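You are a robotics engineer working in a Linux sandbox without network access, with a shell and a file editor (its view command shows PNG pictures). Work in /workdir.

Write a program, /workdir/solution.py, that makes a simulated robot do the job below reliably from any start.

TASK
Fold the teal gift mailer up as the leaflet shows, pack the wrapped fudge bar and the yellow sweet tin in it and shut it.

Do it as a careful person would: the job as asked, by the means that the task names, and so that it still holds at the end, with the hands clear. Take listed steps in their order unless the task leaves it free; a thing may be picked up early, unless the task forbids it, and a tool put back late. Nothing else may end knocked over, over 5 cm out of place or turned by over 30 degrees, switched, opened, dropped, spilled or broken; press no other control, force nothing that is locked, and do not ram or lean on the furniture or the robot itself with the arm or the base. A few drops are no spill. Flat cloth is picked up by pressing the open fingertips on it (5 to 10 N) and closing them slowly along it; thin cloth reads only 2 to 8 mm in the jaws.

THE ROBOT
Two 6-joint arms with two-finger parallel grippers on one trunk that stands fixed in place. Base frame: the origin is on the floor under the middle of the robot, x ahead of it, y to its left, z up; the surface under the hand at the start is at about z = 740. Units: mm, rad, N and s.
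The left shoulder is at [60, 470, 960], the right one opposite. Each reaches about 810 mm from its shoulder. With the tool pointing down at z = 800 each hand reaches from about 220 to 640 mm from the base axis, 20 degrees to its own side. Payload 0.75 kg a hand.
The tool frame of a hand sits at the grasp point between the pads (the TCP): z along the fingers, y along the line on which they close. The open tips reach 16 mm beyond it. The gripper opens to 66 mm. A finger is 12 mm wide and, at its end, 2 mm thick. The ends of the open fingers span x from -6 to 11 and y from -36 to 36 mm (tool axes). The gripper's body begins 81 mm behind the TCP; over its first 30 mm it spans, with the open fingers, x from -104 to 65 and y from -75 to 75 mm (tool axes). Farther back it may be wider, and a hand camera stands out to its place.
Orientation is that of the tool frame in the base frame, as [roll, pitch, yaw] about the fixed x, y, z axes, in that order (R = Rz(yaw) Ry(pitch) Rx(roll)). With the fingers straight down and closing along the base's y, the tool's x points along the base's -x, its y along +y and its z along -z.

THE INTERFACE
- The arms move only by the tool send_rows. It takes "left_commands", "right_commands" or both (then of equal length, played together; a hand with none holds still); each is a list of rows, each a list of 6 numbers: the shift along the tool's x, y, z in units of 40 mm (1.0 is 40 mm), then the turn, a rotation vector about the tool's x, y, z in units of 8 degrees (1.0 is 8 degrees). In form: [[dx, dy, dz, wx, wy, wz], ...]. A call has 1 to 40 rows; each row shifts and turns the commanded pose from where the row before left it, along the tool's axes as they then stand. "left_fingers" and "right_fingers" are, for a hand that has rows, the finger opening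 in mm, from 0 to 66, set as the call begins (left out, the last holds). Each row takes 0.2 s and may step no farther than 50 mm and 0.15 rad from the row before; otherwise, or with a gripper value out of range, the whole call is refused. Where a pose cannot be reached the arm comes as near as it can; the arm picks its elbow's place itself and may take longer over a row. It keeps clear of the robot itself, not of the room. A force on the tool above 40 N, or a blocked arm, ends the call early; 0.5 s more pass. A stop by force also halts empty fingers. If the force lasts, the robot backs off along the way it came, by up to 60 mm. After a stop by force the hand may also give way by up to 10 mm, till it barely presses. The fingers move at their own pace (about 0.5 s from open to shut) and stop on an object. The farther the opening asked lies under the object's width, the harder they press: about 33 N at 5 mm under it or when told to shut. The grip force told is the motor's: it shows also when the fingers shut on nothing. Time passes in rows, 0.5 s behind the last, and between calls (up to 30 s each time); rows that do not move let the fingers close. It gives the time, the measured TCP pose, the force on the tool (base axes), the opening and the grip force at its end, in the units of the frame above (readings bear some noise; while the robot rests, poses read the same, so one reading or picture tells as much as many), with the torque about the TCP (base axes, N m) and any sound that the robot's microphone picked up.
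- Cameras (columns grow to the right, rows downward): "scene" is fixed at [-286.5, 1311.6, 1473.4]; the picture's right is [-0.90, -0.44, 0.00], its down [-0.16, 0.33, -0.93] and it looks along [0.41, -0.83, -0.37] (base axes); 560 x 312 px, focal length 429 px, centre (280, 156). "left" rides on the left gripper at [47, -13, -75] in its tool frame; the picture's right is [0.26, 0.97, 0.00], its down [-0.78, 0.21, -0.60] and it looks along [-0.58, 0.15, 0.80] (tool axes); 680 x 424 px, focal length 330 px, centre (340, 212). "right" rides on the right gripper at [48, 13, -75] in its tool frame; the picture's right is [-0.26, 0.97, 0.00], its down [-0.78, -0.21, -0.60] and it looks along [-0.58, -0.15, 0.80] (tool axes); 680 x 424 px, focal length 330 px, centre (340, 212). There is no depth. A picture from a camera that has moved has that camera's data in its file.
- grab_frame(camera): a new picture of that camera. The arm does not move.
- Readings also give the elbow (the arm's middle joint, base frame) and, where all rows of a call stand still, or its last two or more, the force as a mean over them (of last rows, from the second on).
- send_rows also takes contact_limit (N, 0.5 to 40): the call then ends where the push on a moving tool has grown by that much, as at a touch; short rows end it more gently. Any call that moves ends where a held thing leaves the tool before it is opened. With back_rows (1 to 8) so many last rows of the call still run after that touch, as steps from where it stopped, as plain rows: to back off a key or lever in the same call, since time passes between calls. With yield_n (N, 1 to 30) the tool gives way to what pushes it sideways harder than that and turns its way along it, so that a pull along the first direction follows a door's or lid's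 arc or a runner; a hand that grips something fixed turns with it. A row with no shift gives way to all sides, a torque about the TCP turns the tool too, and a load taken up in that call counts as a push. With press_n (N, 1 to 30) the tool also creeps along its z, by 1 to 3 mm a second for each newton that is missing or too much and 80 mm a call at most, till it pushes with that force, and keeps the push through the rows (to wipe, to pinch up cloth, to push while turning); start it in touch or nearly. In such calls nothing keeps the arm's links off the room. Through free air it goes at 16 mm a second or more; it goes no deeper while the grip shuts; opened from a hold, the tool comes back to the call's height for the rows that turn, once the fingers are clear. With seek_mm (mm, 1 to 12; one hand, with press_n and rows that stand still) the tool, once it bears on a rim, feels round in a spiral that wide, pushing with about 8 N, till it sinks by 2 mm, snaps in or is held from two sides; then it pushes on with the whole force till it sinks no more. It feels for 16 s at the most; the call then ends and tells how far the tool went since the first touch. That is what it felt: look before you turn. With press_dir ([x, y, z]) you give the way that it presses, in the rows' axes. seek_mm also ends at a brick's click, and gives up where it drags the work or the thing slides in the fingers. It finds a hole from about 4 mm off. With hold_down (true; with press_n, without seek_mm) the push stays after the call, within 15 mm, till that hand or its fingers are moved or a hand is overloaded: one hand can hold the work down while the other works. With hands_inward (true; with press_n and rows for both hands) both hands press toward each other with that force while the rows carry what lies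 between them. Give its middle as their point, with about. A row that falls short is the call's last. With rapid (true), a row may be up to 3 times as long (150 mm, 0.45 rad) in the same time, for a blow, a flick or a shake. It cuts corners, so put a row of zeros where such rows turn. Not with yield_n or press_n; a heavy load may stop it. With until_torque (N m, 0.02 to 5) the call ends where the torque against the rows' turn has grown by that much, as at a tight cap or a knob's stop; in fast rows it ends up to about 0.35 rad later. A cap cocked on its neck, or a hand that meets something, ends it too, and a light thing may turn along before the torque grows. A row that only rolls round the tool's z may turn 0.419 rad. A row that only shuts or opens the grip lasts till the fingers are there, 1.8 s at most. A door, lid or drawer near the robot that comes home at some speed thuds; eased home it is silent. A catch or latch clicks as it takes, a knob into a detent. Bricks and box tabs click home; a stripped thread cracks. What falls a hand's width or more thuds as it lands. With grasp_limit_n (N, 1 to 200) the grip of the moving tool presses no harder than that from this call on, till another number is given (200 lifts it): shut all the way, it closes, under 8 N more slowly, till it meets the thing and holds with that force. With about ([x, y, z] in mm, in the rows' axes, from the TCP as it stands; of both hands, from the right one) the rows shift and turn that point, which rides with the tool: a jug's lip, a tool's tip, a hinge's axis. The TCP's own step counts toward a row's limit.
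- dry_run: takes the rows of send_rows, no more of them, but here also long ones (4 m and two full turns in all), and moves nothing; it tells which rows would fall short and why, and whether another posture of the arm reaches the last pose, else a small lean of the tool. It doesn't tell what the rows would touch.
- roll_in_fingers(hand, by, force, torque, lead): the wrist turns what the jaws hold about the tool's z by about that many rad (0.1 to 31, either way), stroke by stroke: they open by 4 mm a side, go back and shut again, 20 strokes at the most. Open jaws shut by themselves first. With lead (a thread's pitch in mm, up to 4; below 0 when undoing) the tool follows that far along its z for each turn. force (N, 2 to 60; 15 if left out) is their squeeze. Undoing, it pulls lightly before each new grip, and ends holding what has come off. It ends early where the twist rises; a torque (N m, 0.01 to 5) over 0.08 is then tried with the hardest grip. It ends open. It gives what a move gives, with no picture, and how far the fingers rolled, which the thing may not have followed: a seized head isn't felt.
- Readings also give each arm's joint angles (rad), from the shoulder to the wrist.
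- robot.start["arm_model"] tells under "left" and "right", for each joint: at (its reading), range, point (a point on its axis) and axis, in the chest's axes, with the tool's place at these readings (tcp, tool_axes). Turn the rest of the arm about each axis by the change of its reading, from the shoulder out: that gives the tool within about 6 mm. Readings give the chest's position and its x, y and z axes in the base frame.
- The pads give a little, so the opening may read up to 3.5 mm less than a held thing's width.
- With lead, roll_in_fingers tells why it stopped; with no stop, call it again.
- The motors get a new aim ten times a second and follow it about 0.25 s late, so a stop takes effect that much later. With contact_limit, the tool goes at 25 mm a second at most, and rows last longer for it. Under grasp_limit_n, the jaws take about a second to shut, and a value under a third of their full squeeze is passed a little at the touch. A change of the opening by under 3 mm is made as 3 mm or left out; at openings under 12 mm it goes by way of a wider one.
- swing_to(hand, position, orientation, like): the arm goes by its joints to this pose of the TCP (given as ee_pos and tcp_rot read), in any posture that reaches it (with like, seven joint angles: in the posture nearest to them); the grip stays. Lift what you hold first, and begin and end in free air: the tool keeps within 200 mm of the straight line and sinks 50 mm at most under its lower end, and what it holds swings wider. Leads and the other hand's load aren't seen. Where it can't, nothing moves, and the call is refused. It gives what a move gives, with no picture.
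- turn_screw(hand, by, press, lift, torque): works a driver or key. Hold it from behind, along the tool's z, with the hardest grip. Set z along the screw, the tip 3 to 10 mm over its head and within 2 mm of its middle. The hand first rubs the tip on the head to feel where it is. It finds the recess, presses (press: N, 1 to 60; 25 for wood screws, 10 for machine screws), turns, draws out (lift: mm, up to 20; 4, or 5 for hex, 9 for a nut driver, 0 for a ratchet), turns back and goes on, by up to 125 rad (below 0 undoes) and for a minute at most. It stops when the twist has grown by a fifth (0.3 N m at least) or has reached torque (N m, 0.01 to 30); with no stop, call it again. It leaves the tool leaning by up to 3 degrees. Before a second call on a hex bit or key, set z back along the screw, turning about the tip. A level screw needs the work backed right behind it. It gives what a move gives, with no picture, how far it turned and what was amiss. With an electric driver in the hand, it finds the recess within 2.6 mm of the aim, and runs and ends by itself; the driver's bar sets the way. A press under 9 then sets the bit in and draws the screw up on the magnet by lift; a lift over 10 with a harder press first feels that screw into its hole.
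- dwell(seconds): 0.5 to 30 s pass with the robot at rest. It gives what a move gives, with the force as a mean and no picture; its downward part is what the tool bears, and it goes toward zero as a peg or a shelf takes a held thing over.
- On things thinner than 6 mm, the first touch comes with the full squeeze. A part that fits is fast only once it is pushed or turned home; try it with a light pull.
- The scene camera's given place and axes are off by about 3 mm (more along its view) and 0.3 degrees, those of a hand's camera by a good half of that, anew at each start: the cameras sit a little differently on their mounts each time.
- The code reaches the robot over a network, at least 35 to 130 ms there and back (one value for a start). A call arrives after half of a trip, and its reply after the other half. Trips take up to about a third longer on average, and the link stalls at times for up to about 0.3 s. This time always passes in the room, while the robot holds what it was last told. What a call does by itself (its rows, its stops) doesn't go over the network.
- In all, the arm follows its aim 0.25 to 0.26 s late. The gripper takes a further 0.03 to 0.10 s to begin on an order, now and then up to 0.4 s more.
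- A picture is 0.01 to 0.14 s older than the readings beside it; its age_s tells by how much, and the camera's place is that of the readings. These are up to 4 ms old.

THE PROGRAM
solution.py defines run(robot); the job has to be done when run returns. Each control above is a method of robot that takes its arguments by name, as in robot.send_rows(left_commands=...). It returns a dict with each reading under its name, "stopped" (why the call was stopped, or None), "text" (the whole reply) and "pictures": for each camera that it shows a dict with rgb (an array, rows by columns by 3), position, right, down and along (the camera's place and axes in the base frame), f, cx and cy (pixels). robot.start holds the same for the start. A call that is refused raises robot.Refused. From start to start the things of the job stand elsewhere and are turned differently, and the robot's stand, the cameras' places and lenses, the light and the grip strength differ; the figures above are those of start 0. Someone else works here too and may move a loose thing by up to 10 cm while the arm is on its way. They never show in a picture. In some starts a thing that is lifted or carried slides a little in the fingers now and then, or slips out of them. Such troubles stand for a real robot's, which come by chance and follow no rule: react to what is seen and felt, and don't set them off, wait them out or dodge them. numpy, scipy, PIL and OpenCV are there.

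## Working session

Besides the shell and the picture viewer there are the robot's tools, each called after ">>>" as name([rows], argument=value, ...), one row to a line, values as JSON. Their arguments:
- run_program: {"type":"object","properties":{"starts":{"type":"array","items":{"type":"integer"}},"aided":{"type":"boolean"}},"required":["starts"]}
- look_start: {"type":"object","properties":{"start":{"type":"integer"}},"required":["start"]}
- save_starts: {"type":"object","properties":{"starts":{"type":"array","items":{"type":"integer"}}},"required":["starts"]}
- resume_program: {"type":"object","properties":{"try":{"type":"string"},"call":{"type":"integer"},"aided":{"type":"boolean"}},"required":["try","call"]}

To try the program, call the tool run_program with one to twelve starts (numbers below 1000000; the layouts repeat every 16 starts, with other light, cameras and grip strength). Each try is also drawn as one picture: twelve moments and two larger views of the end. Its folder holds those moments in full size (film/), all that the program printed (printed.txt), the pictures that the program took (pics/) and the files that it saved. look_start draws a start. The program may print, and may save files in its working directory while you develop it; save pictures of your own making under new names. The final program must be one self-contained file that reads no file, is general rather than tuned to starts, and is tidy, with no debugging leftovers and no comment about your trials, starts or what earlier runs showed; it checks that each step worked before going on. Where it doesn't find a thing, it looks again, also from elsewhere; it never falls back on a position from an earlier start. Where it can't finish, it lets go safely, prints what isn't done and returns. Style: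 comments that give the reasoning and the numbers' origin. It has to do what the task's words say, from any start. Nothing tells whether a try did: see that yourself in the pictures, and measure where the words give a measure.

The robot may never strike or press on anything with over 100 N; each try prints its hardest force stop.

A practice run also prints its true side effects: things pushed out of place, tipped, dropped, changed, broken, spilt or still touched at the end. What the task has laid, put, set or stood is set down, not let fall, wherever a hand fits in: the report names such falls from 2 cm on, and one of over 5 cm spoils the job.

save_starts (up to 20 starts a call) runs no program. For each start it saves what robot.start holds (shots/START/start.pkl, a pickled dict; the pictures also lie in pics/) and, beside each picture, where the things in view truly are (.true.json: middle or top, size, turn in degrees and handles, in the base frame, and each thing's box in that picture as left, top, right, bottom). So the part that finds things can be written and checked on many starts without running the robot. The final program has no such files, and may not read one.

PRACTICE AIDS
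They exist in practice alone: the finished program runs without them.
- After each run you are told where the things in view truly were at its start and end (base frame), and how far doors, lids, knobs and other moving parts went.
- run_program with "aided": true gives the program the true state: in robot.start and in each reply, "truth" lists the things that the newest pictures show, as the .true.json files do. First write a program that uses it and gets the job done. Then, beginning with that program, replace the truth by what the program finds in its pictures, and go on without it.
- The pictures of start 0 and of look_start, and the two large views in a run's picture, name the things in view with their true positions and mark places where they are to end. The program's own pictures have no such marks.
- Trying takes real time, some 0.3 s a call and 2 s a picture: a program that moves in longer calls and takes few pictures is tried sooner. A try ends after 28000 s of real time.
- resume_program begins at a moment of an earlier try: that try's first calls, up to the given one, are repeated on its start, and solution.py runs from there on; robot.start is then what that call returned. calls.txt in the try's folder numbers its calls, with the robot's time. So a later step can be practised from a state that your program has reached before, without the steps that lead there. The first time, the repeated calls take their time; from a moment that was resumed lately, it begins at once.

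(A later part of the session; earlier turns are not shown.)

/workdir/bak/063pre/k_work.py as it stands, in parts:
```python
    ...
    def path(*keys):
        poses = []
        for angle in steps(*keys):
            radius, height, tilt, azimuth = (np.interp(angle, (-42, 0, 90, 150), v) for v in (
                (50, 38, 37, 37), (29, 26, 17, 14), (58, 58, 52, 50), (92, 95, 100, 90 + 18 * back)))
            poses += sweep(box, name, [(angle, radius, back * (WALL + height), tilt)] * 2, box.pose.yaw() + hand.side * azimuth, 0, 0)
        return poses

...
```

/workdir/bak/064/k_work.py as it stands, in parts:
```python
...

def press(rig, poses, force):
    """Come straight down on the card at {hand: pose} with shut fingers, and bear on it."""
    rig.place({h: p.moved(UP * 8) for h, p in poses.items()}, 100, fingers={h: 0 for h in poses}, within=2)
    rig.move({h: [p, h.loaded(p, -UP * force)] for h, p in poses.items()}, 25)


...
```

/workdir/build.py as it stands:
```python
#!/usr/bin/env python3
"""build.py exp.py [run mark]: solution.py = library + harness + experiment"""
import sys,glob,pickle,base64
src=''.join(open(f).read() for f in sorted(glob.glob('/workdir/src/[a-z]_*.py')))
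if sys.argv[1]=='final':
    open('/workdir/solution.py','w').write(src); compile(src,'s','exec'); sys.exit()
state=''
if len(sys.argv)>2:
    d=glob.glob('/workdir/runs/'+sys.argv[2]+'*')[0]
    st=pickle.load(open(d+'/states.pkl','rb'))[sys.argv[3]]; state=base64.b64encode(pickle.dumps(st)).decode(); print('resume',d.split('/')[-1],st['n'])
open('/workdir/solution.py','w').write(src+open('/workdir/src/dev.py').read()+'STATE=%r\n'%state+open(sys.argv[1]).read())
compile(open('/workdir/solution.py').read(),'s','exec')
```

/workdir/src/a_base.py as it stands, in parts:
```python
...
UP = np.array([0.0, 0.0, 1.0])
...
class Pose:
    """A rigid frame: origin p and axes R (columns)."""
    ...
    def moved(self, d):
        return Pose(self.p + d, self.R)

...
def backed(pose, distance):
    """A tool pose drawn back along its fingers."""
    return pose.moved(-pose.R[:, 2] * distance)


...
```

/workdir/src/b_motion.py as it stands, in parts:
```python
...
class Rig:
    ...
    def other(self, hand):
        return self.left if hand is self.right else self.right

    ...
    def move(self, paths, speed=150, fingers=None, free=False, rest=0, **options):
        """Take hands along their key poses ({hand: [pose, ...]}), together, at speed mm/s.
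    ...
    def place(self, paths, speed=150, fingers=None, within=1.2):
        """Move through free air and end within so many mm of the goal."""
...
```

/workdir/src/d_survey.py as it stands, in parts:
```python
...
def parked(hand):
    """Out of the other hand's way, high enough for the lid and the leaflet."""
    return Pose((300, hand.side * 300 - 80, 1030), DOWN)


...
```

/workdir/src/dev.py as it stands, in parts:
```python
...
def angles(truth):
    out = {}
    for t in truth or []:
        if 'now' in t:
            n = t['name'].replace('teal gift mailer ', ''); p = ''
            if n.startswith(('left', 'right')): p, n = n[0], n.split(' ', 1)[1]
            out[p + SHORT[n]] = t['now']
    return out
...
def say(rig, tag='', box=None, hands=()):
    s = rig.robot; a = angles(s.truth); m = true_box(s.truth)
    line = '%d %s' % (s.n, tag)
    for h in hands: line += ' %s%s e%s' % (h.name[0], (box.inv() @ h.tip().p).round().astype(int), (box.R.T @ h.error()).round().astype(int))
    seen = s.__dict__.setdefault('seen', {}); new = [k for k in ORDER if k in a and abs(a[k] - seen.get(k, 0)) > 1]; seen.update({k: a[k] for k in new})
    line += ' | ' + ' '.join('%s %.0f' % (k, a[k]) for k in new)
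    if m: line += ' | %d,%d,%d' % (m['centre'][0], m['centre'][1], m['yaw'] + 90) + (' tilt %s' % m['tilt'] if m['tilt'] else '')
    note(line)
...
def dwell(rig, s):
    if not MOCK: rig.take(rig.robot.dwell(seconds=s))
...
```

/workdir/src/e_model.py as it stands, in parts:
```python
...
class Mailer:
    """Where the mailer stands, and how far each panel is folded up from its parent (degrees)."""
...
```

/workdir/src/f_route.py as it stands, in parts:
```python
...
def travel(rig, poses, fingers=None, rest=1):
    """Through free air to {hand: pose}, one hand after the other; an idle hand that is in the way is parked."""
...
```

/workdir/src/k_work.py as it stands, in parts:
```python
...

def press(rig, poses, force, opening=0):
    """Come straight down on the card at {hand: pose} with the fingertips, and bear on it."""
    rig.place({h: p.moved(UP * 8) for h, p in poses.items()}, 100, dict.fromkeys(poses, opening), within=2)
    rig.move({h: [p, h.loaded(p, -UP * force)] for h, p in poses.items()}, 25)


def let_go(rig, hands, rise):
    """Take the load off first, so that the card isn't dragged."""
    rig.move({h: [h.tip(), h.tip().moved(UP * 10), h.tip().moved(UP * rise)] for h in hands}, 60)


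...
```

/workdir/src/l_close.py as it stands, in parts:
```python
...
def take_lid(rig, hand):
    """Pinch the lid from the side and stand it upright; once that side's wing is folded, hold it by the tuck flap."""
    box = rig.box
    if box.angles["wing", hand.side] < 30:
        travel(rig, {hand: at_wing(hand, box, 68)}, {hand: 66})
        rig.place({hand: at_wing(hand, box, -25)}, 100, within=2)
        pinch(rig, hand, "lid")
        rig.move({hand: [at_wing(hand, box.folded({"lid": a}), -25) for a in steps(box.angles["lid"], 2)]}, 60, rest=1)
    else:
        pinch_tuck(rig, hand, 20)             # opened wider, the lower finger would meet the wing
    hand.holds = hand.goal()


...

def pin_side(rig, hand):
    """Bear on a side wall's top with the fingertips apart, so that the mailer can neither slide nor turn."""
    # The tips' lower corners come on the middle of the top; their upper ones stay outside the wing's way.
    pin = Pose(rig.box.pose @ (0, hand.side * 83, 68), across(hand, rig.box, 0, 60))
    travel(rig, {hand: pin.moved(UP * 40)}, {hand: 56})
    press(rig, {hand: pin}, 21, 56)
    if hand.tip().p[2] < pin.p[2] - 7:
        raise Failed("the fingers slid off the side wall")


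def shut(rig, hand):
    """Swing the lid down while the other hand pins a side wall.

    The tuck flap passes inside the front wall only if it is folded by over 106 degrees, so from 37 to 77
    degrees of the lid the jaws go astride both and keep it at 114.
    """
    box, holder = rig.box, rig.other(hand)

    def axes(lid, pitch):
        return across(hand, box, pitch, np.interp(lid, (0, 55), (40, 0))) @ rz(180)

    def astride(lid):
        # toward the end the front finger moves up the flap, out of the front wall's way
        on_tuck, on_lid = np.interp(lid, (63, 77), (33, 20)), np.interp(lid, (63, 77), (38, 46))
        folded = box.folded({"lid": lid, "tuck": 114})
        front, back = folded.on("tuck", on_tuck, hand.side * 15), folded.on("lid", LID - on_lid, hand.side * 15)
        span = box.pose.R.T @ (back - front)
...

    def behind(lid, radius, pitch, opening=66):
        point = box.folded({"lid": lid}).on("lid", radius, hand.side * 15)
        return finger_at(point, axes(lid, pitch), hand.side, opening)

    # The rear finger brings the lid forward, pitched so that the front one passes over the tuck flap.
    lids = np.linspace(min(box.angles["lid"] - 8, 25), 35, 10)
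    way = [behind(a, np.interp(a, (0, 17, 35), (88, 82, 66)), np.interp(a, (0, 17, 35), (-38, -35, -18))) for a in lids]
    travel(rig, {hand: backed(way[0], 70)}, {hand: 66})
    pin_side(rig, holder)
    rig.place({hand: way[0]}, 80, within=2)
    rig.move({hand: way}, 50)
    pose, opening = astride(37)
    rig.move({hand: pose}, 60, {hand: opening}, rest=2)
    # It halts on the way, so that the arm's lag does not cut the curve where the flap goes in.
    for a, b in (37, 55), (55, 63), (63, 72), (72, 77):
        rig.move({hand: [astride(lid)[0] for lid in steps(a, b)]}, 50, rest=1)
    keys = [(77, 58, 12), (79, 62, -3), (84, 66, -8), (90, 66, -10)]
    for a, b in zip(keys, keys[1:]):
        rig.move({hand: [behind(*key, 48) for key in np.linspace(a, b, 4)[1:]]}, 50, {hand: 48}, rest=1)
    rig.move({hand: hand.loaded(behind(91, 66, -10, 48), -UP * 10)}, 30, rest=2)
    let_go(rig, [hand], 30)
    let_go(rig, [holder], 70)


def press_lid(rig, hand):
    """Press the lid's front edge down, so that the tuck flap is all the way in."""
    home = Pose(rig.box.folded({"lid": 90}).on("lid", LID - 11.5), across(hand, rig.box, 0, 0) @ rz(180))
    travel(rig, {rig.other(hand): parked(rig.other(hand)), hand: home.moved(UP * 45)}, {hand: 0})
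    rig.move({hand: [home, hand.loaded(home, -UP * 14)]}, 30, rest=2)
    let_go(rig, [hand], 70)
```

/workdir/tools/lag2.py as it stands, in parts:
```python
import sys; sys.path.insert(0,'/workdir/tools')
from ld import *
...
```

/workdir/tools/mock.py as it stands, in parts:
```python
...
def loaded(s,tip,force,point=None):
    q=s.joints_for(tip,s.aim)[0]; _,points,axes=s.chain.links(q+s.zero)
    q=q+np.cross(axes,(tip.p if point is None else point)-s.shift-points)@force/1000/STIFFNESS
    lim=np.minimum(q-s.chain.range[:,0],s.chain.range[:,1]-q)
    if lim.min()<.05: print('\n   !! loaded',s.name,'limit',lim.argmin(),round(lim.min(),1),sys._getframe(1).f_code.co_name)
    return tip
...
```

```bash
cd /workdir && cat > exp/s1.py <<'E'
def experiment(rig, first=0):
    rig.box = Mailer(rig.box.pose @ Pose((DX, DY, 0), np.eye(3)), rig.box.angles)
    shut(rig, rig.left)
    dwell(rig, 15); say(rig, 'end'); print('done', {k: round(v) for k, v in angles(rig.robot.truth).items()})
DX,DY=5,3
E
./build.py exp/s1.py 071_start102 'folding the wings'
```

```text
resume 071_start102 608
```

>>> resume_program(try="071_start102", call=608, aided=true)

```text
start 102: the program ran to its end; ended at 1370 s after 20 calls; force stops 0; side effects: none; picture: runs/073_start102/film.png
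truly, at the start (base frame, mm): teal gift mailer middle [368.0, -170.0, 741.0], turned -88.0 degrees; wrapped fudge bar middle [337.0, 178.0, 749.0], turned -28.0 degrees; teal gift mailer inside top [372.0, -170.0, 743.0], turned -88.0 degrees; yellow sweet tin middle [469.0, 84.0, 749.0], turned 2.0 degrees; teal gift mailer right back ear middle [454.0, -277.0, 741.0], turned to 0.0 degrees (shut 90.0, open 0.0); teal gift mailer right outer wall middle [372.0, -289.0, 741.0], turned to -0.0 degrees (shut 90.0, open 0.0); teal gift mailer right wall top middle [373.0, -323.0, 741.0], turned to 0.0 degrees (shut 90.0, open 0.0); teal gift mailer right inner wall middle [373.0, -356.0, 741.0], turned to 0.0 degrees (shut 90.0, open 0.0); teal gift mailer right lid wing middle [538.0, -265.0, 741.0], turned to 0.0 degrees (shut 90.0, open 0.0); teal gift mailer back wall middle [453.0, -168.0, 741.0], turned to -0.0 degrees (shut 90.0, open 0.0); teal gift mailer right front ear middle [289.0, -281.0, 741.0], turned to -0.0 degrees (shut 90.0, open 0.0); teal gift mailer lid middle [535.0, -166.0, 741.0], turned to -0.0 degrees (shut 90.0, open 0.0); teal gift mailer front wall middle [285.0, -173.0, 741.0], turned to 0.0 degrees (shut 90.0, open 0.0); leaflet middle [525.0, -539.0, 873.0], turned -96.0 degrees; teal gift mailer tuck flap middle [613.0, -164.0, 741.0], turned to -0.0 degrees (shut 90.0, open 0.0); teal gift mailer left back ear middle [448.0, -60.0, 741.0], turned to 0.0 degrees (shut 90.0, open 0.0)
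truly, at the end (base frame, mm): teal gift mailer middle [366.0, 91.0, 741.0], turned -97.0 degrees; wrapped fudge bar middle [348.0, 109.0, 752.0], turned -98.0 degrees; teal gift mailer inside top [370.0, 91.0, 743.0], turned -97.0 degrees; yellow sweet tin middle [387.0, 65.0, 752.0], turned -99.0 degrees; teal gift mailer lid middle [367.0, 91.0, 800.0], turned to 91.2 degrees (shut 90.0, open 0.0); teal gift mailer right wall top middle [355.0, 7.0, 803.0], turned to 89.7 degrees (shut 90.0, open 0.0); teal gift mailer left wall top middle [377.0, 176.0, 803.0], turned to 89.6 degrees (shut 90.0, open 0.0); teal gift mailer tuck flap middle [316.0, 98.0, 771.0], turned to 88.3 degrees (shut 90.0, open 0.0); teal gift mailer front wall middle [313.0, 98.0, 772.0], turned to 89.2 degrees (shut 90.0, open 0.0); teal gift mailer left lid wing middle [377.0, 167.0, 778.0], turned to 90.9 degrees (shut 90.0, open 0.0); teal gift mailer left inner wall middle [377.0, 172.0, 773.0], turned to 89.7 degrees (shut 90.0, open 0.0); teal gift mailer left outer wall middle [378.0, 179.0, 772.0], turned to 89.5 degrees (shut 90.0, open 0.0); teal gift mailer right lid wing middle [358.0, 15.0, 778.0], turned to 91.1 degrees (shut 90.0, open 0.0); teal gift mailer back wall middle [419.0, 85.0, 772.0], turned to 91.2 degrees (shut 90.0, open 0.0); teal gift mailer right outer wall middle [355.0, 4.0, 772.0], turned to 89.5 degrees (shut 90.0, open 0.0); teal gift mailer right inner wall middle [356.0, 11.0, 773.0], turned to 89.6 degrees (shut 90.0, open 0.0)
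truly, parts that move: teal gift mailer right back ear turns from 90 (shut) to 0 (open) degrees: 0 at the start, 0 to 0 on the way, 0 at the end; teal gift mailer right outer wall turns from 90 (shut) to 0 (open) degrees: -0 at the start, -0 to 90.3 on the way, 89.5 at the end; teal gift mailer right wall top turns from 90 (shut) to 0 (open) degrees: 0 at the start, 0 to 89.7 on the way, 89.7 at the end; teal gift mailer right inner wall turns from 90 (shut) to 0 (open) degrees: 0 at the start, 0 to 89.7 on the way, 89.6 at the end; teal gift mailer right lid wing turns from 90 (shut) to 0 (open) degrees: 0 at the start, 0 to 91.2 on the way, 91.1 at the end; teal gift mailer back wall turns from 90 (shut) to 0 (open) degrees: -0 at the start, -0 to 91.3 on the way, 91.2 at the end; teal gift mailer right front ear turns from 90 (shut) to 0 (open) degrees: -0 at the start, -0 to -0 on the way, -0 at the end; teal gift mailer lid turns from 90 (shut) to 0 (open) degrees: -0 at the start, -6.7 to 91.3 on the way, 91.2 at the end
done {'LID': 91, 'rT': 90, 'lT': 90, 'TF': 88, 'FW': 89, 'lW': 91, 'lI': 90, 'lO': 90, 'rW': 91, 'BW': 91, 'rO': 90, 'rI': 90}
tries 0 trouble 0
```

```bash
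cd /workdir && cut -c1-150 runs/073_start102/log.txt | head -70
```

```text
609 shut.travel:26 l[ 85  64 211] e[2 4 1] | FW 90 BW 90 LID -7 TF 74 lO 90 lT 90 lI 90 lW 91 rO 90 rT 90 rI 90 rW 91 | 368,91,-8
611 press.place:2 o56.0 r[  2 -82  77] e[2 1 1] |  | 368,91,-8
612 press.place:2 o56.0 r[  1 -82  78] e[1 1 2] |  | 368,91,-8
613 press.place:2 o56.0 r[ -1 -82  77] e[-1  1  1] |  | 368,91,-8
614 pin_side.press:5 o56.0 r[ -2 -83  69] e[ 7 20 41] |  | 368,91,-8
615 shut.place:28 l[ 51  15 168] e[1 0 1] |  | 368,91,-8
616 shut:29 l[-12  16 132] e[3 1 5] | BW 91 LID 26 TF 82 | 368,91,-8
617 shut:31 o41.3 l[ -5  14 120] e[ 0 -1  4] | LID 29 TF 121 | 366,91,-7
618 shut:34 o42.0 l[-16  14 100] e[ 3 -1  5] | LID 44 TF 125 | 366,91,-7
619 shut:34 o41.6 l[-20  14  91] e[ 3 -1  6] | LID 52 TF 126 | 366,91,-7
620 shut:34 o41.6 l[-22  14  81] e[ 2 -1  5] | LID 62 TF 128 | 366,91,-7
621 shut:34 o42.0 l[-23  13  77] e[ 1 -2  6] | LID 69 | 366,91,-7
622 shut:37 o50.0 l[-25  13  85] e[ 6 -2  8] | LID 65 TF 114 | 366,91,-7
623 shut:37 o51.4 l[-26  13  86] e[10 -2 13] | TF 110 | 366,91,-7
624 shut:37 o52.5 l[-27  13  85] e[ 9 -2 17] | LID 69 TF 104 | 366,91,-7
625 shut:38 o48.3 l[-33  16  65] e[ 7 -3  9] | LID 91 TF 88 | 366,91,-7
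626 shut.let_go:39 o48.3 l[-32  18  95] e[0 1 0] |  | 366,91,-7
627 shut.let_go:40 o56.0 r[ -2 -81 138] e[-1  1 -1] |  | 366,91,-7
628 end |  | 366,91,-7
```

```bash
cd /workdir && python3 - <<'E'
import sys; sys.path.insert(0,'/workdir/tools'); from ed import *
cut('l_close','    keys = [(77, 58, 12)','    let_go(rig, [hand], 30)','''    # The rear finger pushes on alone. The jaws open by degrees, so that it keeps the lid down meanwhile.
    keys = [(77, 58, 12, 48), (79, 62, -3, 48), (84, 66, -8, 56), (90, 66, -10, 64)]
    for a, b in zip(keys, keys[1:]):
        rig.move({hand: [behind(*key) for key in np.linspace(a, b, 4)[1:]]}, 50, {hand: b[3]}, rest=1)
    rig.move({hand: hand.loaded(behind(91, *keys[-1][1:]), -UP * 10)}, 30, rest=2)
''')
E
sed -i 's/DX,DY=.*/DX,DY=8,-2/' exp/s1.py; ./build.py exp/s1.py 071_start102 'folding the wings'
```

```text
resume 071_start102 608
```

>>> resume_program(try="071_start102", call=608, aided=true)

```text
start 102: the program ran to its end; ended at 1324 s after 4 calls; force stops 0; side effects: none; picture: runs/074_start102/film.png
truly, at the start (base frame, mm): teal gift mailer middle [368.0, -170.0, 741.0], turned -88.0 degrees; wrapped fudge bar middle [337.0, 178.0, 749.0], turned -28.0 degrees; teal gift mailer inside top [372.0, -170.0, 743.0], turned -88.0 degrees; yellow sweet tin middle [469.0, 84.0, 749.0], turned 2.0 degrees; teal gift mailer right back ear middle [454.0, -277.0, 741.0], turned to 0.0 degrees (shut 90.0, open 0.0); teal gift mailer right outer wall middle [372.0, -289.0, 741.0], turned to -0.0 degrees (shut 90.0, open 0.0); teal gift mailer right wall top middle [373.0, -323.0, 741.0], turned to 0.0 degrees (shut 90.0, open 0.0); teal gift mailer right inner wall middle [373.0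, -356.0, 741.0], turned to 0.0 degrees (shut 90.0, open 0.0); teal gift mailer right lid wing middle [538.0, -265.0, 741.0], turned to 0.0 degrees (shut 90.0, open 0.0); teal gift mailer back wall middle [453.0, -168.0, 741.0], turned to -0.0 degrees (shut 90.0, open 0.0); teal gift mailer right front ear middle [289.0, -281.0, 741.0], turned to -0.0 degrees (shut 90.0, open 0.0); teal gift mailer lid middle [535.0, -166.0, 741.0], turned to -0.0 degrees (shut 90.0, open 0.0); teal gift mailer front wall middle [285.0, -173.0, 741.0], turned to 0.0 degrees (shut 90.0, open 0.0); leaflet middle [525.0, -539.0, 873.0], turned -96.0 degrees; teal gift mailer tuck flap middle [613.0, -164.0, 741.0], turned to -0.0 degrees (shut 90.0, open 0.0); teal gift mailer left back ear middle [448.0, -60.0, 741.0], turned to 0.0 degrees (shut 90.0, open 0.0)
truly, at the end (base frame, mm): teal gift mailer middle [368.0, 92.0, 741.0], turned -98.0 degrees; wrapped fudge bar middle [349.0, 110.0, 752.0], turned -98.0 degrees; teal gift mailer inside top [372.0, 91.0, 743.0], turned -98.0 degrees; yellow sweet tin middle [388.0, 65.0, 752.0], turned -100.0 degrees; teal gift mailer right outer wall middle [355.0, 4.0, 772.0], turned to 89.5 degrees (shut 90.0, open 0.0); teal gift mailer right inner wall middle [356.0, 11.0, 773.0], turned to 90.1 degrees (shut 90.0, open 0.0); teal gift mailer right wall top middle [356.0, 8.0, 803.0], turned to 89.2 degrees (shut 90.0, open 0.0); teal gift mailer right lid wing middle [394.0, 11.0, 857.0], turned to 90.9 degrees (shut 90.0, open 0.0); teal gift mailer tuck flap middle [408.0, 86.0, 916.0], turned to 73.5 degrees (shut 90.0, open 0.0); teal gift mailer left lid wing middle [416.0, 163.0, 857.0], turned to 90.8 degrees (shut 90.0, open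 0.0); teal gift mailer back wall middle [421.0, 84.0, 772.0], turned to 90.1 degrees (shut 90.0, open 0.0); teal gift mailer front wall middle [315.0, 100.0, 772.0], turned to 89.6 degrees (shut 90.0, open 0.0); teal gift mailer lid middle [427.0, 84.0, 854.0], turned to -6.7 degrees (shut 90.0, open 0.0); teal gift mailer left wall top middle [380.0, 176.0, 803.0], turned to 89.6 degrees (shut 90.0, open 0.0); teal gift mailer left inner wall middle [380.0, 173.0, 773.0], turned to 89.7 degrees (shut 90.0, open 0.0); teal gift mailer left outer wall middle [381.0, 180.0, 772.0], turned to 89.5 degrees (shut 90.0, open 0.0)
truly, parts that move: teal gift mailer right back ear turns from 90 (shut) to 0 (open) degrees: 0 at the start, 0 to 0 on the way, 0 at the end; teal gift mailer right outer wall turns from 90 (shut) to 0 (open) degrees: -0 at the start, -0 to 89.5 on the way, 89.5 at the end; teal gift mailer right wall top turns from 90 (shut) to 0 (open) degrees: 0 at the start, 0 to 89.6 on the way, 89.2 at the end; teal gift mailer right inner wall turns from 90 (shut) to 0 (open) degrees: 0 at the start, 0 to 90.1 on the way, 90.1 at the end; teal gift mailer right lid wing turns from 90 (shut) to 0 (open) degrees: 0 at the start, 0 to 91 on the way, 90.9 at the end; teal gift mailer back wall turns from 90 (shut) to 0 (open) degrees: -0 at the start, -0 to 90.1 on the way, 90.1 at the end; teal gift mailer right front ear turns from 90 (shut) to 0 (open) degrees: -0 at the start, -0 to -0 on the way, -0 at the end; teal gift mailer lid turns from 90 (shut) to 0 (open) degrees: -0 at the start, -6.7 to -0 on the way, -6.7 at the end
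FAILED the fingers slid off the side wall [('run', 2176), ('experiment', 2264), ('shut', 1855), ('pin_side', 1825)]
tries 0 trouble 1
```

```bash
cd /workdir && cut -c1-150 runs/074_start102/log.txt | head -70; sed -i 's/DX,DY=.*/DX,DY=-8,5/' exp/s1.py; ./build.py exp/s1.py 071_start102 'folding the wings'
```

```text
609 shut.travel:26 l[ 86  64 211] e[2 4 1] | FW 90 BW 90 LID -7 TF 74 lO 90 lT 90 lI 90 lW 91 rO 90 rT 90 rI 90 rW 91 | 368,91,-8
611 press.place:2 o56.0 r[  1 -82  77] e[1 1 1] |  | 368,91,-8
612 pin_side.press:5 o56.0 r[ -10 -101   28] e[0 1 0] |  | 368,92,-8
TROUBLE the fingers slid off the side wall
FAILED the fingers slid off the side wall [('run', 2176), ('experiment', 2264), ('shut', 1855), ('pin_side', 1825)]
resume 071_start102 608
```

>>> resume_program(try="071_start102", call=608, aided=true)

```text
start 102: the program ran to its end; ended at 1370 s after 20 calls; force stops 0; side effects: giftbox flap is still touched; picture: runs/075_start102/film.png
truly, at the start (base frame, mm): teal gift mailer middle [368.0, -170.0, 741.0], turned -88.0 degrees; wrapped fudge bar middle [337.0, 178.0, 749.0], turned -28.0 degrees; teal gift mailer inside top [372.0, -170.0, 743.0], turned -88.0 degrees; yellow sweet tin middle [469.0, 84.0, 749.0], turned 2.0 degrees; teal gift mailer right back ear middle [454.0, -277.0, 741.0], turned to 0.0 degrees (shut 90.0, open 0.0); teal gift mailer right outer wall middle [372.0, -289.0, 741.0], turned to -0.0 degrees (shut 90.0, open 0.0); teal gift mailer right wall top middle [373.0, -323.0, 741.0], turned to 0.0 degrees (shut 90.0, open 0.0); teal gift mailer right inner wall middle [373.0, -356.0, 741.0], turned to 0.0 degrees (shut 90.0, open 0.0); teal gift mailer right lid wing middle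 [538.0, -265.0, 741.0], turned to 0.0 degrees (shut 90.0, open 0.0); teal gift mailer back wall middle [453.0, -168.0, 741.0], turned to -0.0 degrees (shut 90.0, open 0.0); teal gift mailer right front ear middle [289.0, -281.0, 741.0], turned to -0.0 degrees (shut 90.0, open 0.0); teal gift mailer lid middle [535.0, -166.0, 741.0], turned to -0.0 degrees (shut 90.0, open 0.0); teal gift mailer front wall middle [285.0, -173.0, 741.0], turned to 0.0 degrees (shut 90.0, open 0.0); leaflet middle [525.0, -539.0, 873.0], turned -96.0 degrees; teal gift mailer tuck flap middle [613.0, -164.0, 741.0], turned to -0.0 degrees (shut 90.0, open 0.0); teal gift mailer left back ear middle [448.0, -60.0, 741.0], turned to 0.0 degrees (shut 90.0, open 0.0)
truly, at the end (base frame, mm): teal gift mailer middle [362.0, 96.0, 741.0], turned -93.0 degrees; wrapped fudge bar middle [342.0, 112.0, 752.0], turned -93.0 degrees; teal gift mailer inside top [366.0, 96.0, 743.0], turned -93.0 degrees; yellow sweet tin middle [384.0, 71.0, 752.0], turned -95.0 degrees; teal gift mailer tuck flap middle [320.0, 99.0, 866.0], turned to 73.5 degrees (shut 90.0, open 0.0); teal gift mailer lid middle [379.0, 95.0, 841.0], turned to 42.7 degrees (shut 90.0, open 0.0); teal gift mailer right lid wing middle [358.0, 20.0, 825.0], turned to 91.1 degrees (shut 90.0, open 0.0); teal gift mailer left lid wing middle [367.0, 173.0, 825.0], turned to 90.8 degrees (shut 90.0, open 0.0); teal gift mailer right wall top middle [356.0, 11.0, 802.0], turned to 94.9 degrees (shut 90.0, open 0.0); teal gift mailer left wall top middle [367.0, 181.0, 803.0], turned to 89.6 degrees (shut 90.0, open 0.0); teal gift mailer front wall middle [308.0, 99.0, 772.0], turned to 89.7 degrees (shut 90.0, open 0.0); teal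 gift mailer right outer wall middle [356.0, 8.0, 772.0], turned to 89.6 degrees (shut 90.0, open 0.0); teal gift mailer right inner wall middle [357.0, 14.0, 772.0], turned to 85.2 degrees (shut 90.0, open 0.0); teal gift mailer left inner wall middle [367.0, 177.0, 773.0], turned to 89.7 degrees (shut 90.0, open 0.0); teal gift mailer back wall middle [415.0, 93.0, 772.0], turned to 90.2 degrees (shut 90.0, open 0.0); teal gift mailer left outer wall middle [367.0, 184.0, 772.0], turned to 89.5 degrees (shut 90.0, open 0.0)
truly, parts that move: teal gift mailer right back ear turns from 90 (shut) to 0 (open) degrees: 0 at the start, 0 to 0 on the way, 0 at the end; teal gift mailer right outer wall turns from 90 (shut) to 0 (open) degrees: -0 at the start, -0 to 89.6 on the way, 89.6 at the end; teal gift mailer right wall top turns from 90 (shut) to 0 (open) degrees: 0 at the start, 0 to 95.4 on the way, 94.9 at the end; teal gift mailer right inner wall turns from 90 (shut) to 0 (open) degrees: 0 at the start, 0 to 89.7 on the way, 85.2 at the end; teal gift mailer right lid wing turns from 90 (shut) to 0 (open) degrees: 0 at the start, 0 to 152 on the way, 91.1 at the end; teal gift mailer back wall turns from 90 (shut) to 0 (open) degrees: -0 at the start, -0 to 91.3 on the way, 90.2 at the end; teal gift mailer right front ear turns from 90 (shut) to 0 (open) degrees: -0 at the start, -0 to -0 on the way, -0 at the end; teal gift mailer lid turns from 90 (shut) to 0 (open) degrees: -0 at the start, -6.7 to 71.2 on the way, 42.7 at the end
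done {'TF': 74, 'LID': 43, 'rW': 91, 'lW': 91, 'rT': 95, 'lT': 90, 'FW': 90, 'rO': 90, 'rI': 85, 'lI': 90, 'BW': 90, 'lO': 90}
tries 0 trouble 0
```

```bash
cd /workdir && cut -c1-150 runs/075_start102/log.txt | head -70
```

```text
609 shut.travel:26 l[ 85  65 210] e[1 5 1] | FW 90 BW 90 LID -7 TF 74 lO 90 lT 90 lI 90 lW 91 rO 90 rT 90 rI 90 rW 91 | 368,91,-8
611 press.place:2 o56.0 r[  1 -82  76] e[1 1 0] |  | 368,91,-8
612 pin_side.press:5 o56.0 r[ -4 -81  67] e[ 5 21 39] | rT 95 rI 86 | 367,90,-8
613 shut.place:28 l[ 52  16 169] e[2 1 2] | TF 76 | 367,90,-8
614 shut.place:28 l[ 51  16 169] e[1 1 2] |  | 367,90,-8
615 shut.place:28 l[ 50  15 166] e[ 0  0 -1] | LID -5 TF 78 | 367,90,-8
616 shut:29 l[  7  20 145] e[22  5 18] | LID 14 TF 86 rW 95 | 365,91,-7 tilt 1
617 shut:31 o41.6 l[ -5  13 119] e[ 0 -2  3] | BW 91 LID 34 TF 115 rW 100 | 360,92,-6
618 shut:34 o41.6 l[-17  11  98] e[ 2 -4  3] | LID 50 rW 105 | 360,92,-6
619 shut:34 o41.6 l[-21  11  90] e[ 2 -4  5] | LID 57 rW 110 | 360,92,-6
620 shut:34 o41.6 l[-22  10  81] e[ 1 -5  6] | LID 66 rW 131 | 360,92,-6
621 shut:34 o41.6 l[-21   9  79] e[ 2 -6  8] | BW 90 LID 69 TF 116 rW 142 | 360,92,-6
622 shut:38 o47.9 l[-23   9  85] e[ 8 -6  8] | TF 103 | 360,92,-6
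623 shut:38 o57.0 l[-25   9  86] e[15 -6 12] |  | 360,92,-6
624 shut:38 o64.0 l[-28   9  86] e[16 -6 17] | rW 146 | 360,92,-6
625 shut:39 o63.3 l[-28   9  85] e[ 20 -10  27] | LID 71 rW 152 | 360,92,-6
626 shut.let_go:40 o64.0 l[-25  11 114] e[ 2  2 -1] | LID 46 TF 74 rW 103 | 360,92,-6
627 shut.let_go:41 o56.0 r[ -9 -78 137] e[0 1 0] | LID 44 rW 91 | 362,96,-3
628 end | LID 43 | 362,96,-3
```

```bash
cd /workdir && cp src/l_close.py /tmp/l_close_pin.py && python3 - <<'E'
import sys; sys.path.insert(0,'/workdir/tools'); from ed import *
cut('l_close','def pin_side(rig, hand):','def shut(rig, hand):','')
sub('l_close','''    """Swing the lid down while the other hand pins a side wall.
''','''    """Swing the lid down. The mailer is left free to slide, so that it centres itself between the jaws.
''')
sub('l_close','''    box, holder = rig.box, rig.other(hand)

    def axes(lid, pitch):''','''    box = rig.box

    def axes(lid, pitch):''')
sub('l_close','''    travel(rig, {hand: backed(way[0], 70)}, {hand: 66})
    pin_side(rig, holder)
''','''    travel(rig, {rig.other(hand): parked(rig.other(hand)), hand: backed(way[0], 70)}, {hand: 66})
''')
sub('l_close','''    let_go(rig, [hand], 30)
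    let_go(rig, [holder], 70)
''','''    let_go(rig, [hand], 70)
''')
sub('k_work','''def press(rig, poses, force, opening=0):
    """Come straight down on the card at {hand: pose} with the fingertips, and bear on it."""
    rig.place({h: p.moved(UP * 8) for h, p in poses.items()}, 100, dict.fromkeys(poses, opening), within=2)''',
'''def press(rig, poses, force):
    """Come straight down on the card at {hand: pose} with shut fingers, and bear on it."""
    rig.place({h: p.moved(UP * 8) for h, p in poses.items()}, 100, fingers={h: 0 for h in poses}, within=2)''')
E
sed -i 's/DX,DY=.*/DX,DY=8,-2/' exp/s1.py; ./build.py exp/s1.py 071_start102 'folding the wings'
```

```text
resume 071_start102 608
```

>>> resume_program(try="071_start102", call=608, aided=true)

```text
start 102: the program ran to its end; ended at 1359 s after 15 calls; force stops 0; side effects: giftbox flap is still touched; picture: runs/076_start102/film.png
truly, at the start (base frame, mm): teal gift mailer middle [368.0, -170.0, 741.0], turned -88.0 degrees; wrapped fudge bar middle [337.0, 178.0, 749.0], turned -28.0 degrees; teal gift mailer inside top [372.0, -170.0, 743.0], turned -88.0 degrees; yellow sweet tin middle [469.0, 84.0, 749.0], turned 2.0 degrees; teal gift mailer right back ear middle [454.0, -277.0, 741.0], turned to 0.0 degrees (shut 90.0, open 0.0); teal gift mailer right outer wall middle [372.0, -289.0, 741.0], turned to -0.0 degrees (shut 90.0, open 0.0); teal gift mailer right wall top middle [373.0, -323.0, 741.0], turned to 0.0 degrees (shut 90.0, open 0.0); teal gift mailer right inner wall middle [373.0, -356.0, 741.0], turned to 0.0 degrees (shut 90.0, open 0.0); teal gift mailer right lid wing middle [538.0, -265.0, 741.0], turned to 0.0 degrees (shut 90.0, open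 0.0); teal gift mailer back wall middle [453.0, -168.0, 741.0], turned to -0.0 degrees (shut 90.0, open 0.0); teal gift mailer right front ear middle [289.0, -281.0, 741.0], turned to -0.0 degrees (shut 90.0, open 0.0); teal gift mailer lid middle [535.0, -166.0, 741.0], turned to -0.0 degrees (shut 90.0, open 0.0); teal gift mailer front wall middle [285.0, -173.0, 741.0], turned to 0.0 degrees (shut 90.0, open 0.0); leaflet middle [525.0, -539.0, 873.0], turned -96.0 degrees; teal gift mailer tuck flap middle [613.0, -164.0, 741.0], turned to -0.0 degrees (shut 90.0, open 0.0); teal gift mailer left back ear middle [448.0, -60.0, 741.0], turned to 0.0 degrees (shut 90.0, open 0.0)
truly, at the end (base frame, mm): teal gift mailer middle [315.0, 100.0, 741.0], turned -99.0 degrees; wrapped fudge bar middle [303.0, 119.0, 752.0], turned -100.0 degrees; teal gift mailer inside top [319.0, 99.0, 743.0], turned -99.0 degrees; yellow sweet tin middle [337.0, 72.0, 752.0], turned -100.0 degrees; teal gift mailer tuck flap middle [338.0, 96.0, 911.0], turned to 75.8 degrees (shut 90.0, open 0.0); teal gift mailer lid middle [366.0, 91.0, 854.0], turned to 2.8 degrees (shut 90.0, open 0.0); teal gift mailer left lid wing middle [357.0, 171.0, 854.0], turned to 90.7 degrees (shut 90.0, open 0.0); teal gift mailer right lid wing middle [331.0, 19.0, 854.0], turned to 90.8 degrees (shut 90.0, open 0.0); teal gift mailer left wall top middle [329.0, 184.0, 803.0], turned to 89.6 degrees (shut 90.0, open 0.0); teal gift mailer back wall middle [368.0, 91.0, 772.0], turned to 89.8 degrees (shut 90.0, open 0.0); teal gift mailer right wall top middle [301.0, 16.0, 803.0], turned to 89.5 degrees (shut 90.0, open 0.0); teal gift mailer left inner wall middle [329.0, 180.0, 773.0], turned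 to 89.7 degrees (shut 90.0, open 0.0); teal gift mailer left outer wall middle [330.0, 187.0, 772.0], turned to 89.5 degrees (shut 90.0, open 0.0); teal gift mailer front wall middle [262.0, 109.0, 772.0], turned to 89.7 degrees (shut 90.0, open 0.0); teal gift mailer right inner wall middle [302.0, 19.0, 773.0], turned to 89.9 degrees (shut 90.0, open 0.0); teal gift mailer right outer wall middle [301.0, 12.0, 772.0], turned to 89.5 degrees (shut 90.0, open 0.0)
truly, parts that move: teal gift mailer right back ear turns from 90 (shut) to 0 (open) degrees: 0 at the start, 0 to 0 on the way, 0 at the end; teal gift mailer right outer wall turns from 90 (shut) to 0 (open) degrees: -0 at the start, -0 to 89.5 on the way, 89.5 at the end; teal gift mailer right wall top turns from 90 (shut) to 0 (open) degrees: 0 at the start, 0 to 89.6 on the way, 89.5 at the end; teal gift mailer right inner wall turns from 90 (shut) to 0 (open) degrees: 0 at the start, 0 to 89.9 on the way, 89.9 at the end; teal gift mailer right lid wing turns from 90 (shut) to 0 (open) degrees: 0 at the start, 0 to 91 on the way, 90.8 at the end; teal gift mailer back wall turns from 90 (shut) to 0 (open) degrees: -0 at the start, -0 to 91.3 on the way, 89.8 at the end; teal gift mailer right front ear turns from 90 (shut) to 0 (open) degrees: -0 at the start, -0 to -0 on the way, -0 at the end; teal gift mailer lid turns from 90 (shut) to 0 (open) degrees: -0 at the start, -6.7 to 40.9 on the way, 2.8 at the end
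done {'TF': 76, 'LID': 3, 'lW': 91, 'rW': 91, 'lT': 90, 'BW': 90, 'rT': 90, 'lI': 90, 'lO': 90, 'FW': 90, 'rI': 90, 'rO': 90}
tries 0 trouble 0
```

```bash
cd /workdir && cut -c1-150 runs/076_start102/log.txt | head -70; sed -i 's/DX,DY=.*/DX,DY=-8,5/' exp/s1.py; ./build.py exp/s1.py 071_start102 'folding the wings'
```

```text
609 shut.travel:26 l[ 85  64 211] e[2 4 2] | FW 90 BW 90 LID -7 TF 74 lO 90 lT 90 lI 90 lW 91 rO 90 rT 90 rI 90 rW 91 | 368,91,-8
610 shut.place:27 l[ 53  15 168] e[2 0 1] |  | 368,91,-8
611 shut.place:27 l[ 52  15 168] e[1 0 0] |  | 368,91,-8
612 shut:28 l[-14  15 130] e[1 0 3] | LID 20 TF 95 | 360,91,-6
613 shut:30 o40.9 l[ -7  14 119] e[-1 -1  3] | LID 15 TF 134 | 352,93,-5
614 shut:33 o41.6 l[-16  15 100] e[4 0 5] | BW 91 LID 29 TF 138 | 352,93,-5
615 shut:33 o41.6 l[-18  15  94] e[5 0 9] | LID 34 | 351,93,-5
616 shut:33 o42.3 l[-16  15  85] e[8 0 9] | LID 39 TF 142 | 351,93,-5
617 shut:33 o42.3 l[-14  15  82] e[ 9  0 11] | LID 41 TF 145 | 351,93,-5
618 shut:37 o47.2 l[-25  15  83] e[7 0 6] | LID 22 TF 143 | 330,96,-7
619 shut:37 o47.2 l[-34  16  78] e[6 1 4] | LID 4 TF 136 | 313,100,-9
620 shut:37 o64.0 l[-40  16  78] e[5 1 9] | BW 90 LID 10 TF 119 | 313,100,-9 tilt 2
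621 shut:38 o64.4 l[-35  16  76] e[12 -3 19] | LID 16 | 313,100,-9 tilt 6
622 shut.let_go:39 o63.7 l[-37  18 146] e[-1  2 -1] | LID 4 TF 77 | 315,100,-9
623 end |  | 315,100,-9
resume 071_start102 608
```

>>> resume_program(try="071_start102", call=608, aided=true)

```text
start 102: the program ran to its end; ended at 1362 s after 16 calls; force stops 0; side effects: giftbox flap is still touched; picture: runs/077_start102/film.png
truly, at the start (base frame, mm): teal gift mailer middle [368.0, -170.0, 741.0], turned -88.0 degrees; wrapped fudge bar middle [337.0, 178.0, 749.0], turned -28.0 degrees; teal gift mailer inside top [372.0, -170.0, 743.0], turned -88.0 degrees; yellow sweet tin middle [469.0, 84.0, 749.0], turned 2.0 degrees; teal gift mailer right back ear middle [454.0, -277.0, 741.0], turned to 0.0 degrees (shut 90.0, open 0.0); teal gift mailer right outer wall middle [372.0, -289.0, 741.0], turned to -0.0 degrees (shut 90.0, open 0.0); teal gift mailer right wall top middle [373.0, -323.0, 741.0], turned to 0.0 degrees (shut 90.0, open 0.0); teal gift mailer right inner wall middle [373.0, -356.0, 741.0], turned to 0.0 degrees (shut 90.0, open 0.0); teal gift mailer right lid wing middle [538.0, -265.0, 741.0], turned to 0.0 degrees (shut 90.0, open 0.0); teal gift mailer back wall middle [453.0, -168.0, 741.0], turned to -0.0 degrees (shut 90.0, open 0.0); teal gift mailer right front ear middle [289.0, -281.0, 741.0], turned to -0.0 degrees (shut 90.0, open 0.0); teal gift mailer lid middle [535.0, -166.0, 741.0], turned to -0.0 degrees (shut 90.0, open 0.0); teal gift mailer front wall middle [285.0, -173.0, 741.0], turned to 0.0 degrees (shut 90.0, open 0.0); leaflet middle [525.0, -539.0, 873.0], turned -96.0 degrees; teal gift mailer tuck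 flap middle [613.0, -164.0, 741.0], turned to -0.0 degrees (shut 90.0, open 0.0); teal gift mailer left back ear middle [448.0, -60.0, 741.0], turned to 0.0 degrees (shut 90.0, open 0.0)
truly, at the end (base frame, mm): teal gift mailer middle [316.0, 98.0, 741.0], turned -94.0 degrees; wrapped fudge bar middle [300.0, 116.0, 752.0], turned -94.0 degrees; teal gift mailer inside top [320.0, 97.0, 743.0], turned -94.0 degrees; yellow sweet tin middle [342.0, 74.0, 752.0], turned -95.0 degrees; teal gift mailer tuck flap middle [331.0, 97.0, 907.0], turned to 79.5 degrees (shut 90.0, open 0.0); teal gift mailer lid middle [364.0, 94.0, 854.0], turned to 6.9 degrees (shut 90.0, open 0.0); teal gift mailer left lid wing middle [348.0, 172.0, 852.0], turned to 90.7 degrees (shut 90.0, open 0.0); teal gift mailer right lid wing middle [336.0, 19.0, 852.0], turned to 90.8 degrees (shut 90.0, open 0.0); teal gift mailer left wall top middle [323.0, 183.0, 803.0], turned to 89.6 degrees (shut 90.0, open 0.0); teal gift mailer back wall middle [370.0, 94.0, 772.0], turned to 89.9 degrees (shut 90.0, open 0.0); teal gift mailer right wall top middle [310.0, 13.0, 803.0], turned to 89.5 degrees (shut 90.0, open 0.0); teal gift mailer left inner wall middle [323.0, 179.0, 773.0], turned to 89.7 degrees (shut 90.0, open 0.0); teal gift mailer left outer wall middle [323.0, 186.0, 772.0], turned to 89.5 degrees (shut 90.0, open 0.0); teal gift mailer front wall middle [263.0, 102.0, 772.0], turned to 89.7 degrees (shut 90.0, open 0.0); teal gift mailer right inner wall middle [310.0, 17.0, 773.0], turned to 89.8 degrees (shut 90.0, open 0.0); teal gift mailer right outer wall middle [310.0, 10.0, 772.0], turned to 89.5 degrees (shut 90.0, open 0.0)
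truly, parts that move: teal gift mailer right back ear turns from 90 (shut) to 0 (open) degrees: 0 at the start, 0 to 0 on the way, 0 at the end; teal gift mailer right outer wall turns from 90 (shut) to 0 (open) degrees: -0 at the start, -0 to 89.5 on the way, 89.5 at the end; teal gift mailer right wall top turns from 90 (shut) to 0 (open) degrees: 0 at the start, 0 to 89.6 on the way, 89.5 at the end; teal gift mailer right inner wall turns from 90 (shut) to 0 (open) degrees: 0 at the start, 0 to 89.8 on the way, 89.8 at the end; teal gift mailer right lid wing turns from 90 (shut) to 0 (open) degrees: 0 at the start, 0 to 91 on the way, 90.8 at the end; teal gift mailer back wall turns from 90 (shut) to 0 (open) degrees: -0 at the start, -0 to 91.3 on the way, 89.9 at the end; teal gift mailer right front ear turns from 90 (shut) to 0 (open) degrees: -0 at the start, -0 to -0 on the way, -0 at the end; teal gift mailer lid turns from 90 (shut) to 0 (open) degrees: -0 at the start, -6.7 to 44.9 on the way, 6.9 at the end
done {'TF': 80, 'LID': 7, 'lW': 91, 'rW': 91, 'lT': 90, 'BW': 90, 'rT': 90, 'lI': 90, 'lO': 90, 'FW': 90, 'rI': 90, 'rO': 90}
tries 0 trouble 0
```

```bash
cd /workdir && cut -c1-150 runs/077_start102/log.txt | head -70
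```

```text
609 shut.travel:26 l[ 85  65 210] e[1 5 1] | FW 90 BW 90 LID -7 TF 74 lO 90 lT 90 lI 90 lW 91 rO 90 rT 90 rI 90 rW 91 | 368,91,-8
610 shut.place:27 l[ 53  16 169] e[3 1 1] | TF 75 | 368,90,-8
611 shut.place:27 l[ 51  16 168] e[1 1 0] | LID -6 | 368,90,-8
612 shut:28 l[-14  14 130] e[ 1 -1  3] | LID 20 TF 95 | 347,92,-1
613 shut:30 o41.3 l[ -7  13 118] e[-1 -2  2] | LID 16 TF 136 | 338,93,1
614 shut:33 o41.6 l[-16  13  99] e[ 3 -2  5] | BW 91 LID 30 TF 140 | 337,93,0
615 shut:33 o41.6 l[-19  13  93] e[ 5 -2  8] | LID 35 | 337,94,0
616 shut:33 o40.9 l[-16  13  83] e[ 7 -2  8] | LID 42 TF 146 | 337,94,0
617 shut:33 o40.9 l[-16  13  80] e[ 8 -2 10] | LID 45 TF 148 | 337,94,0
618 shut:37 o47.6 l[-19  13  87] e[12 -2 11] | LID 39 TF 144 | 333,94,0
619 shut:37 o56.7 l[-29  14  84] e[11 -1 10] | LID 38 TF 140 | 322,96,-3
620 shut:37 o64.4 l[-30  14  81] e[15 -1 12] | TF 135 | 321,96,-3
621 shut:38 o64.8 l[-28  15  78] e[19 -5 20] | LID 40 TF 137 | 321,96,-3
   STOP 622 stopped in row 5 (left hand): the held thing left the tool; the commanded pose is now the measured one
623 shut.let_go:39 o63.7 l[-29  16 147] e[-1  1 -1] | BW 90 LID 7 TF 80 | 316,98,-4
624 end |  | 316,98,-4
```

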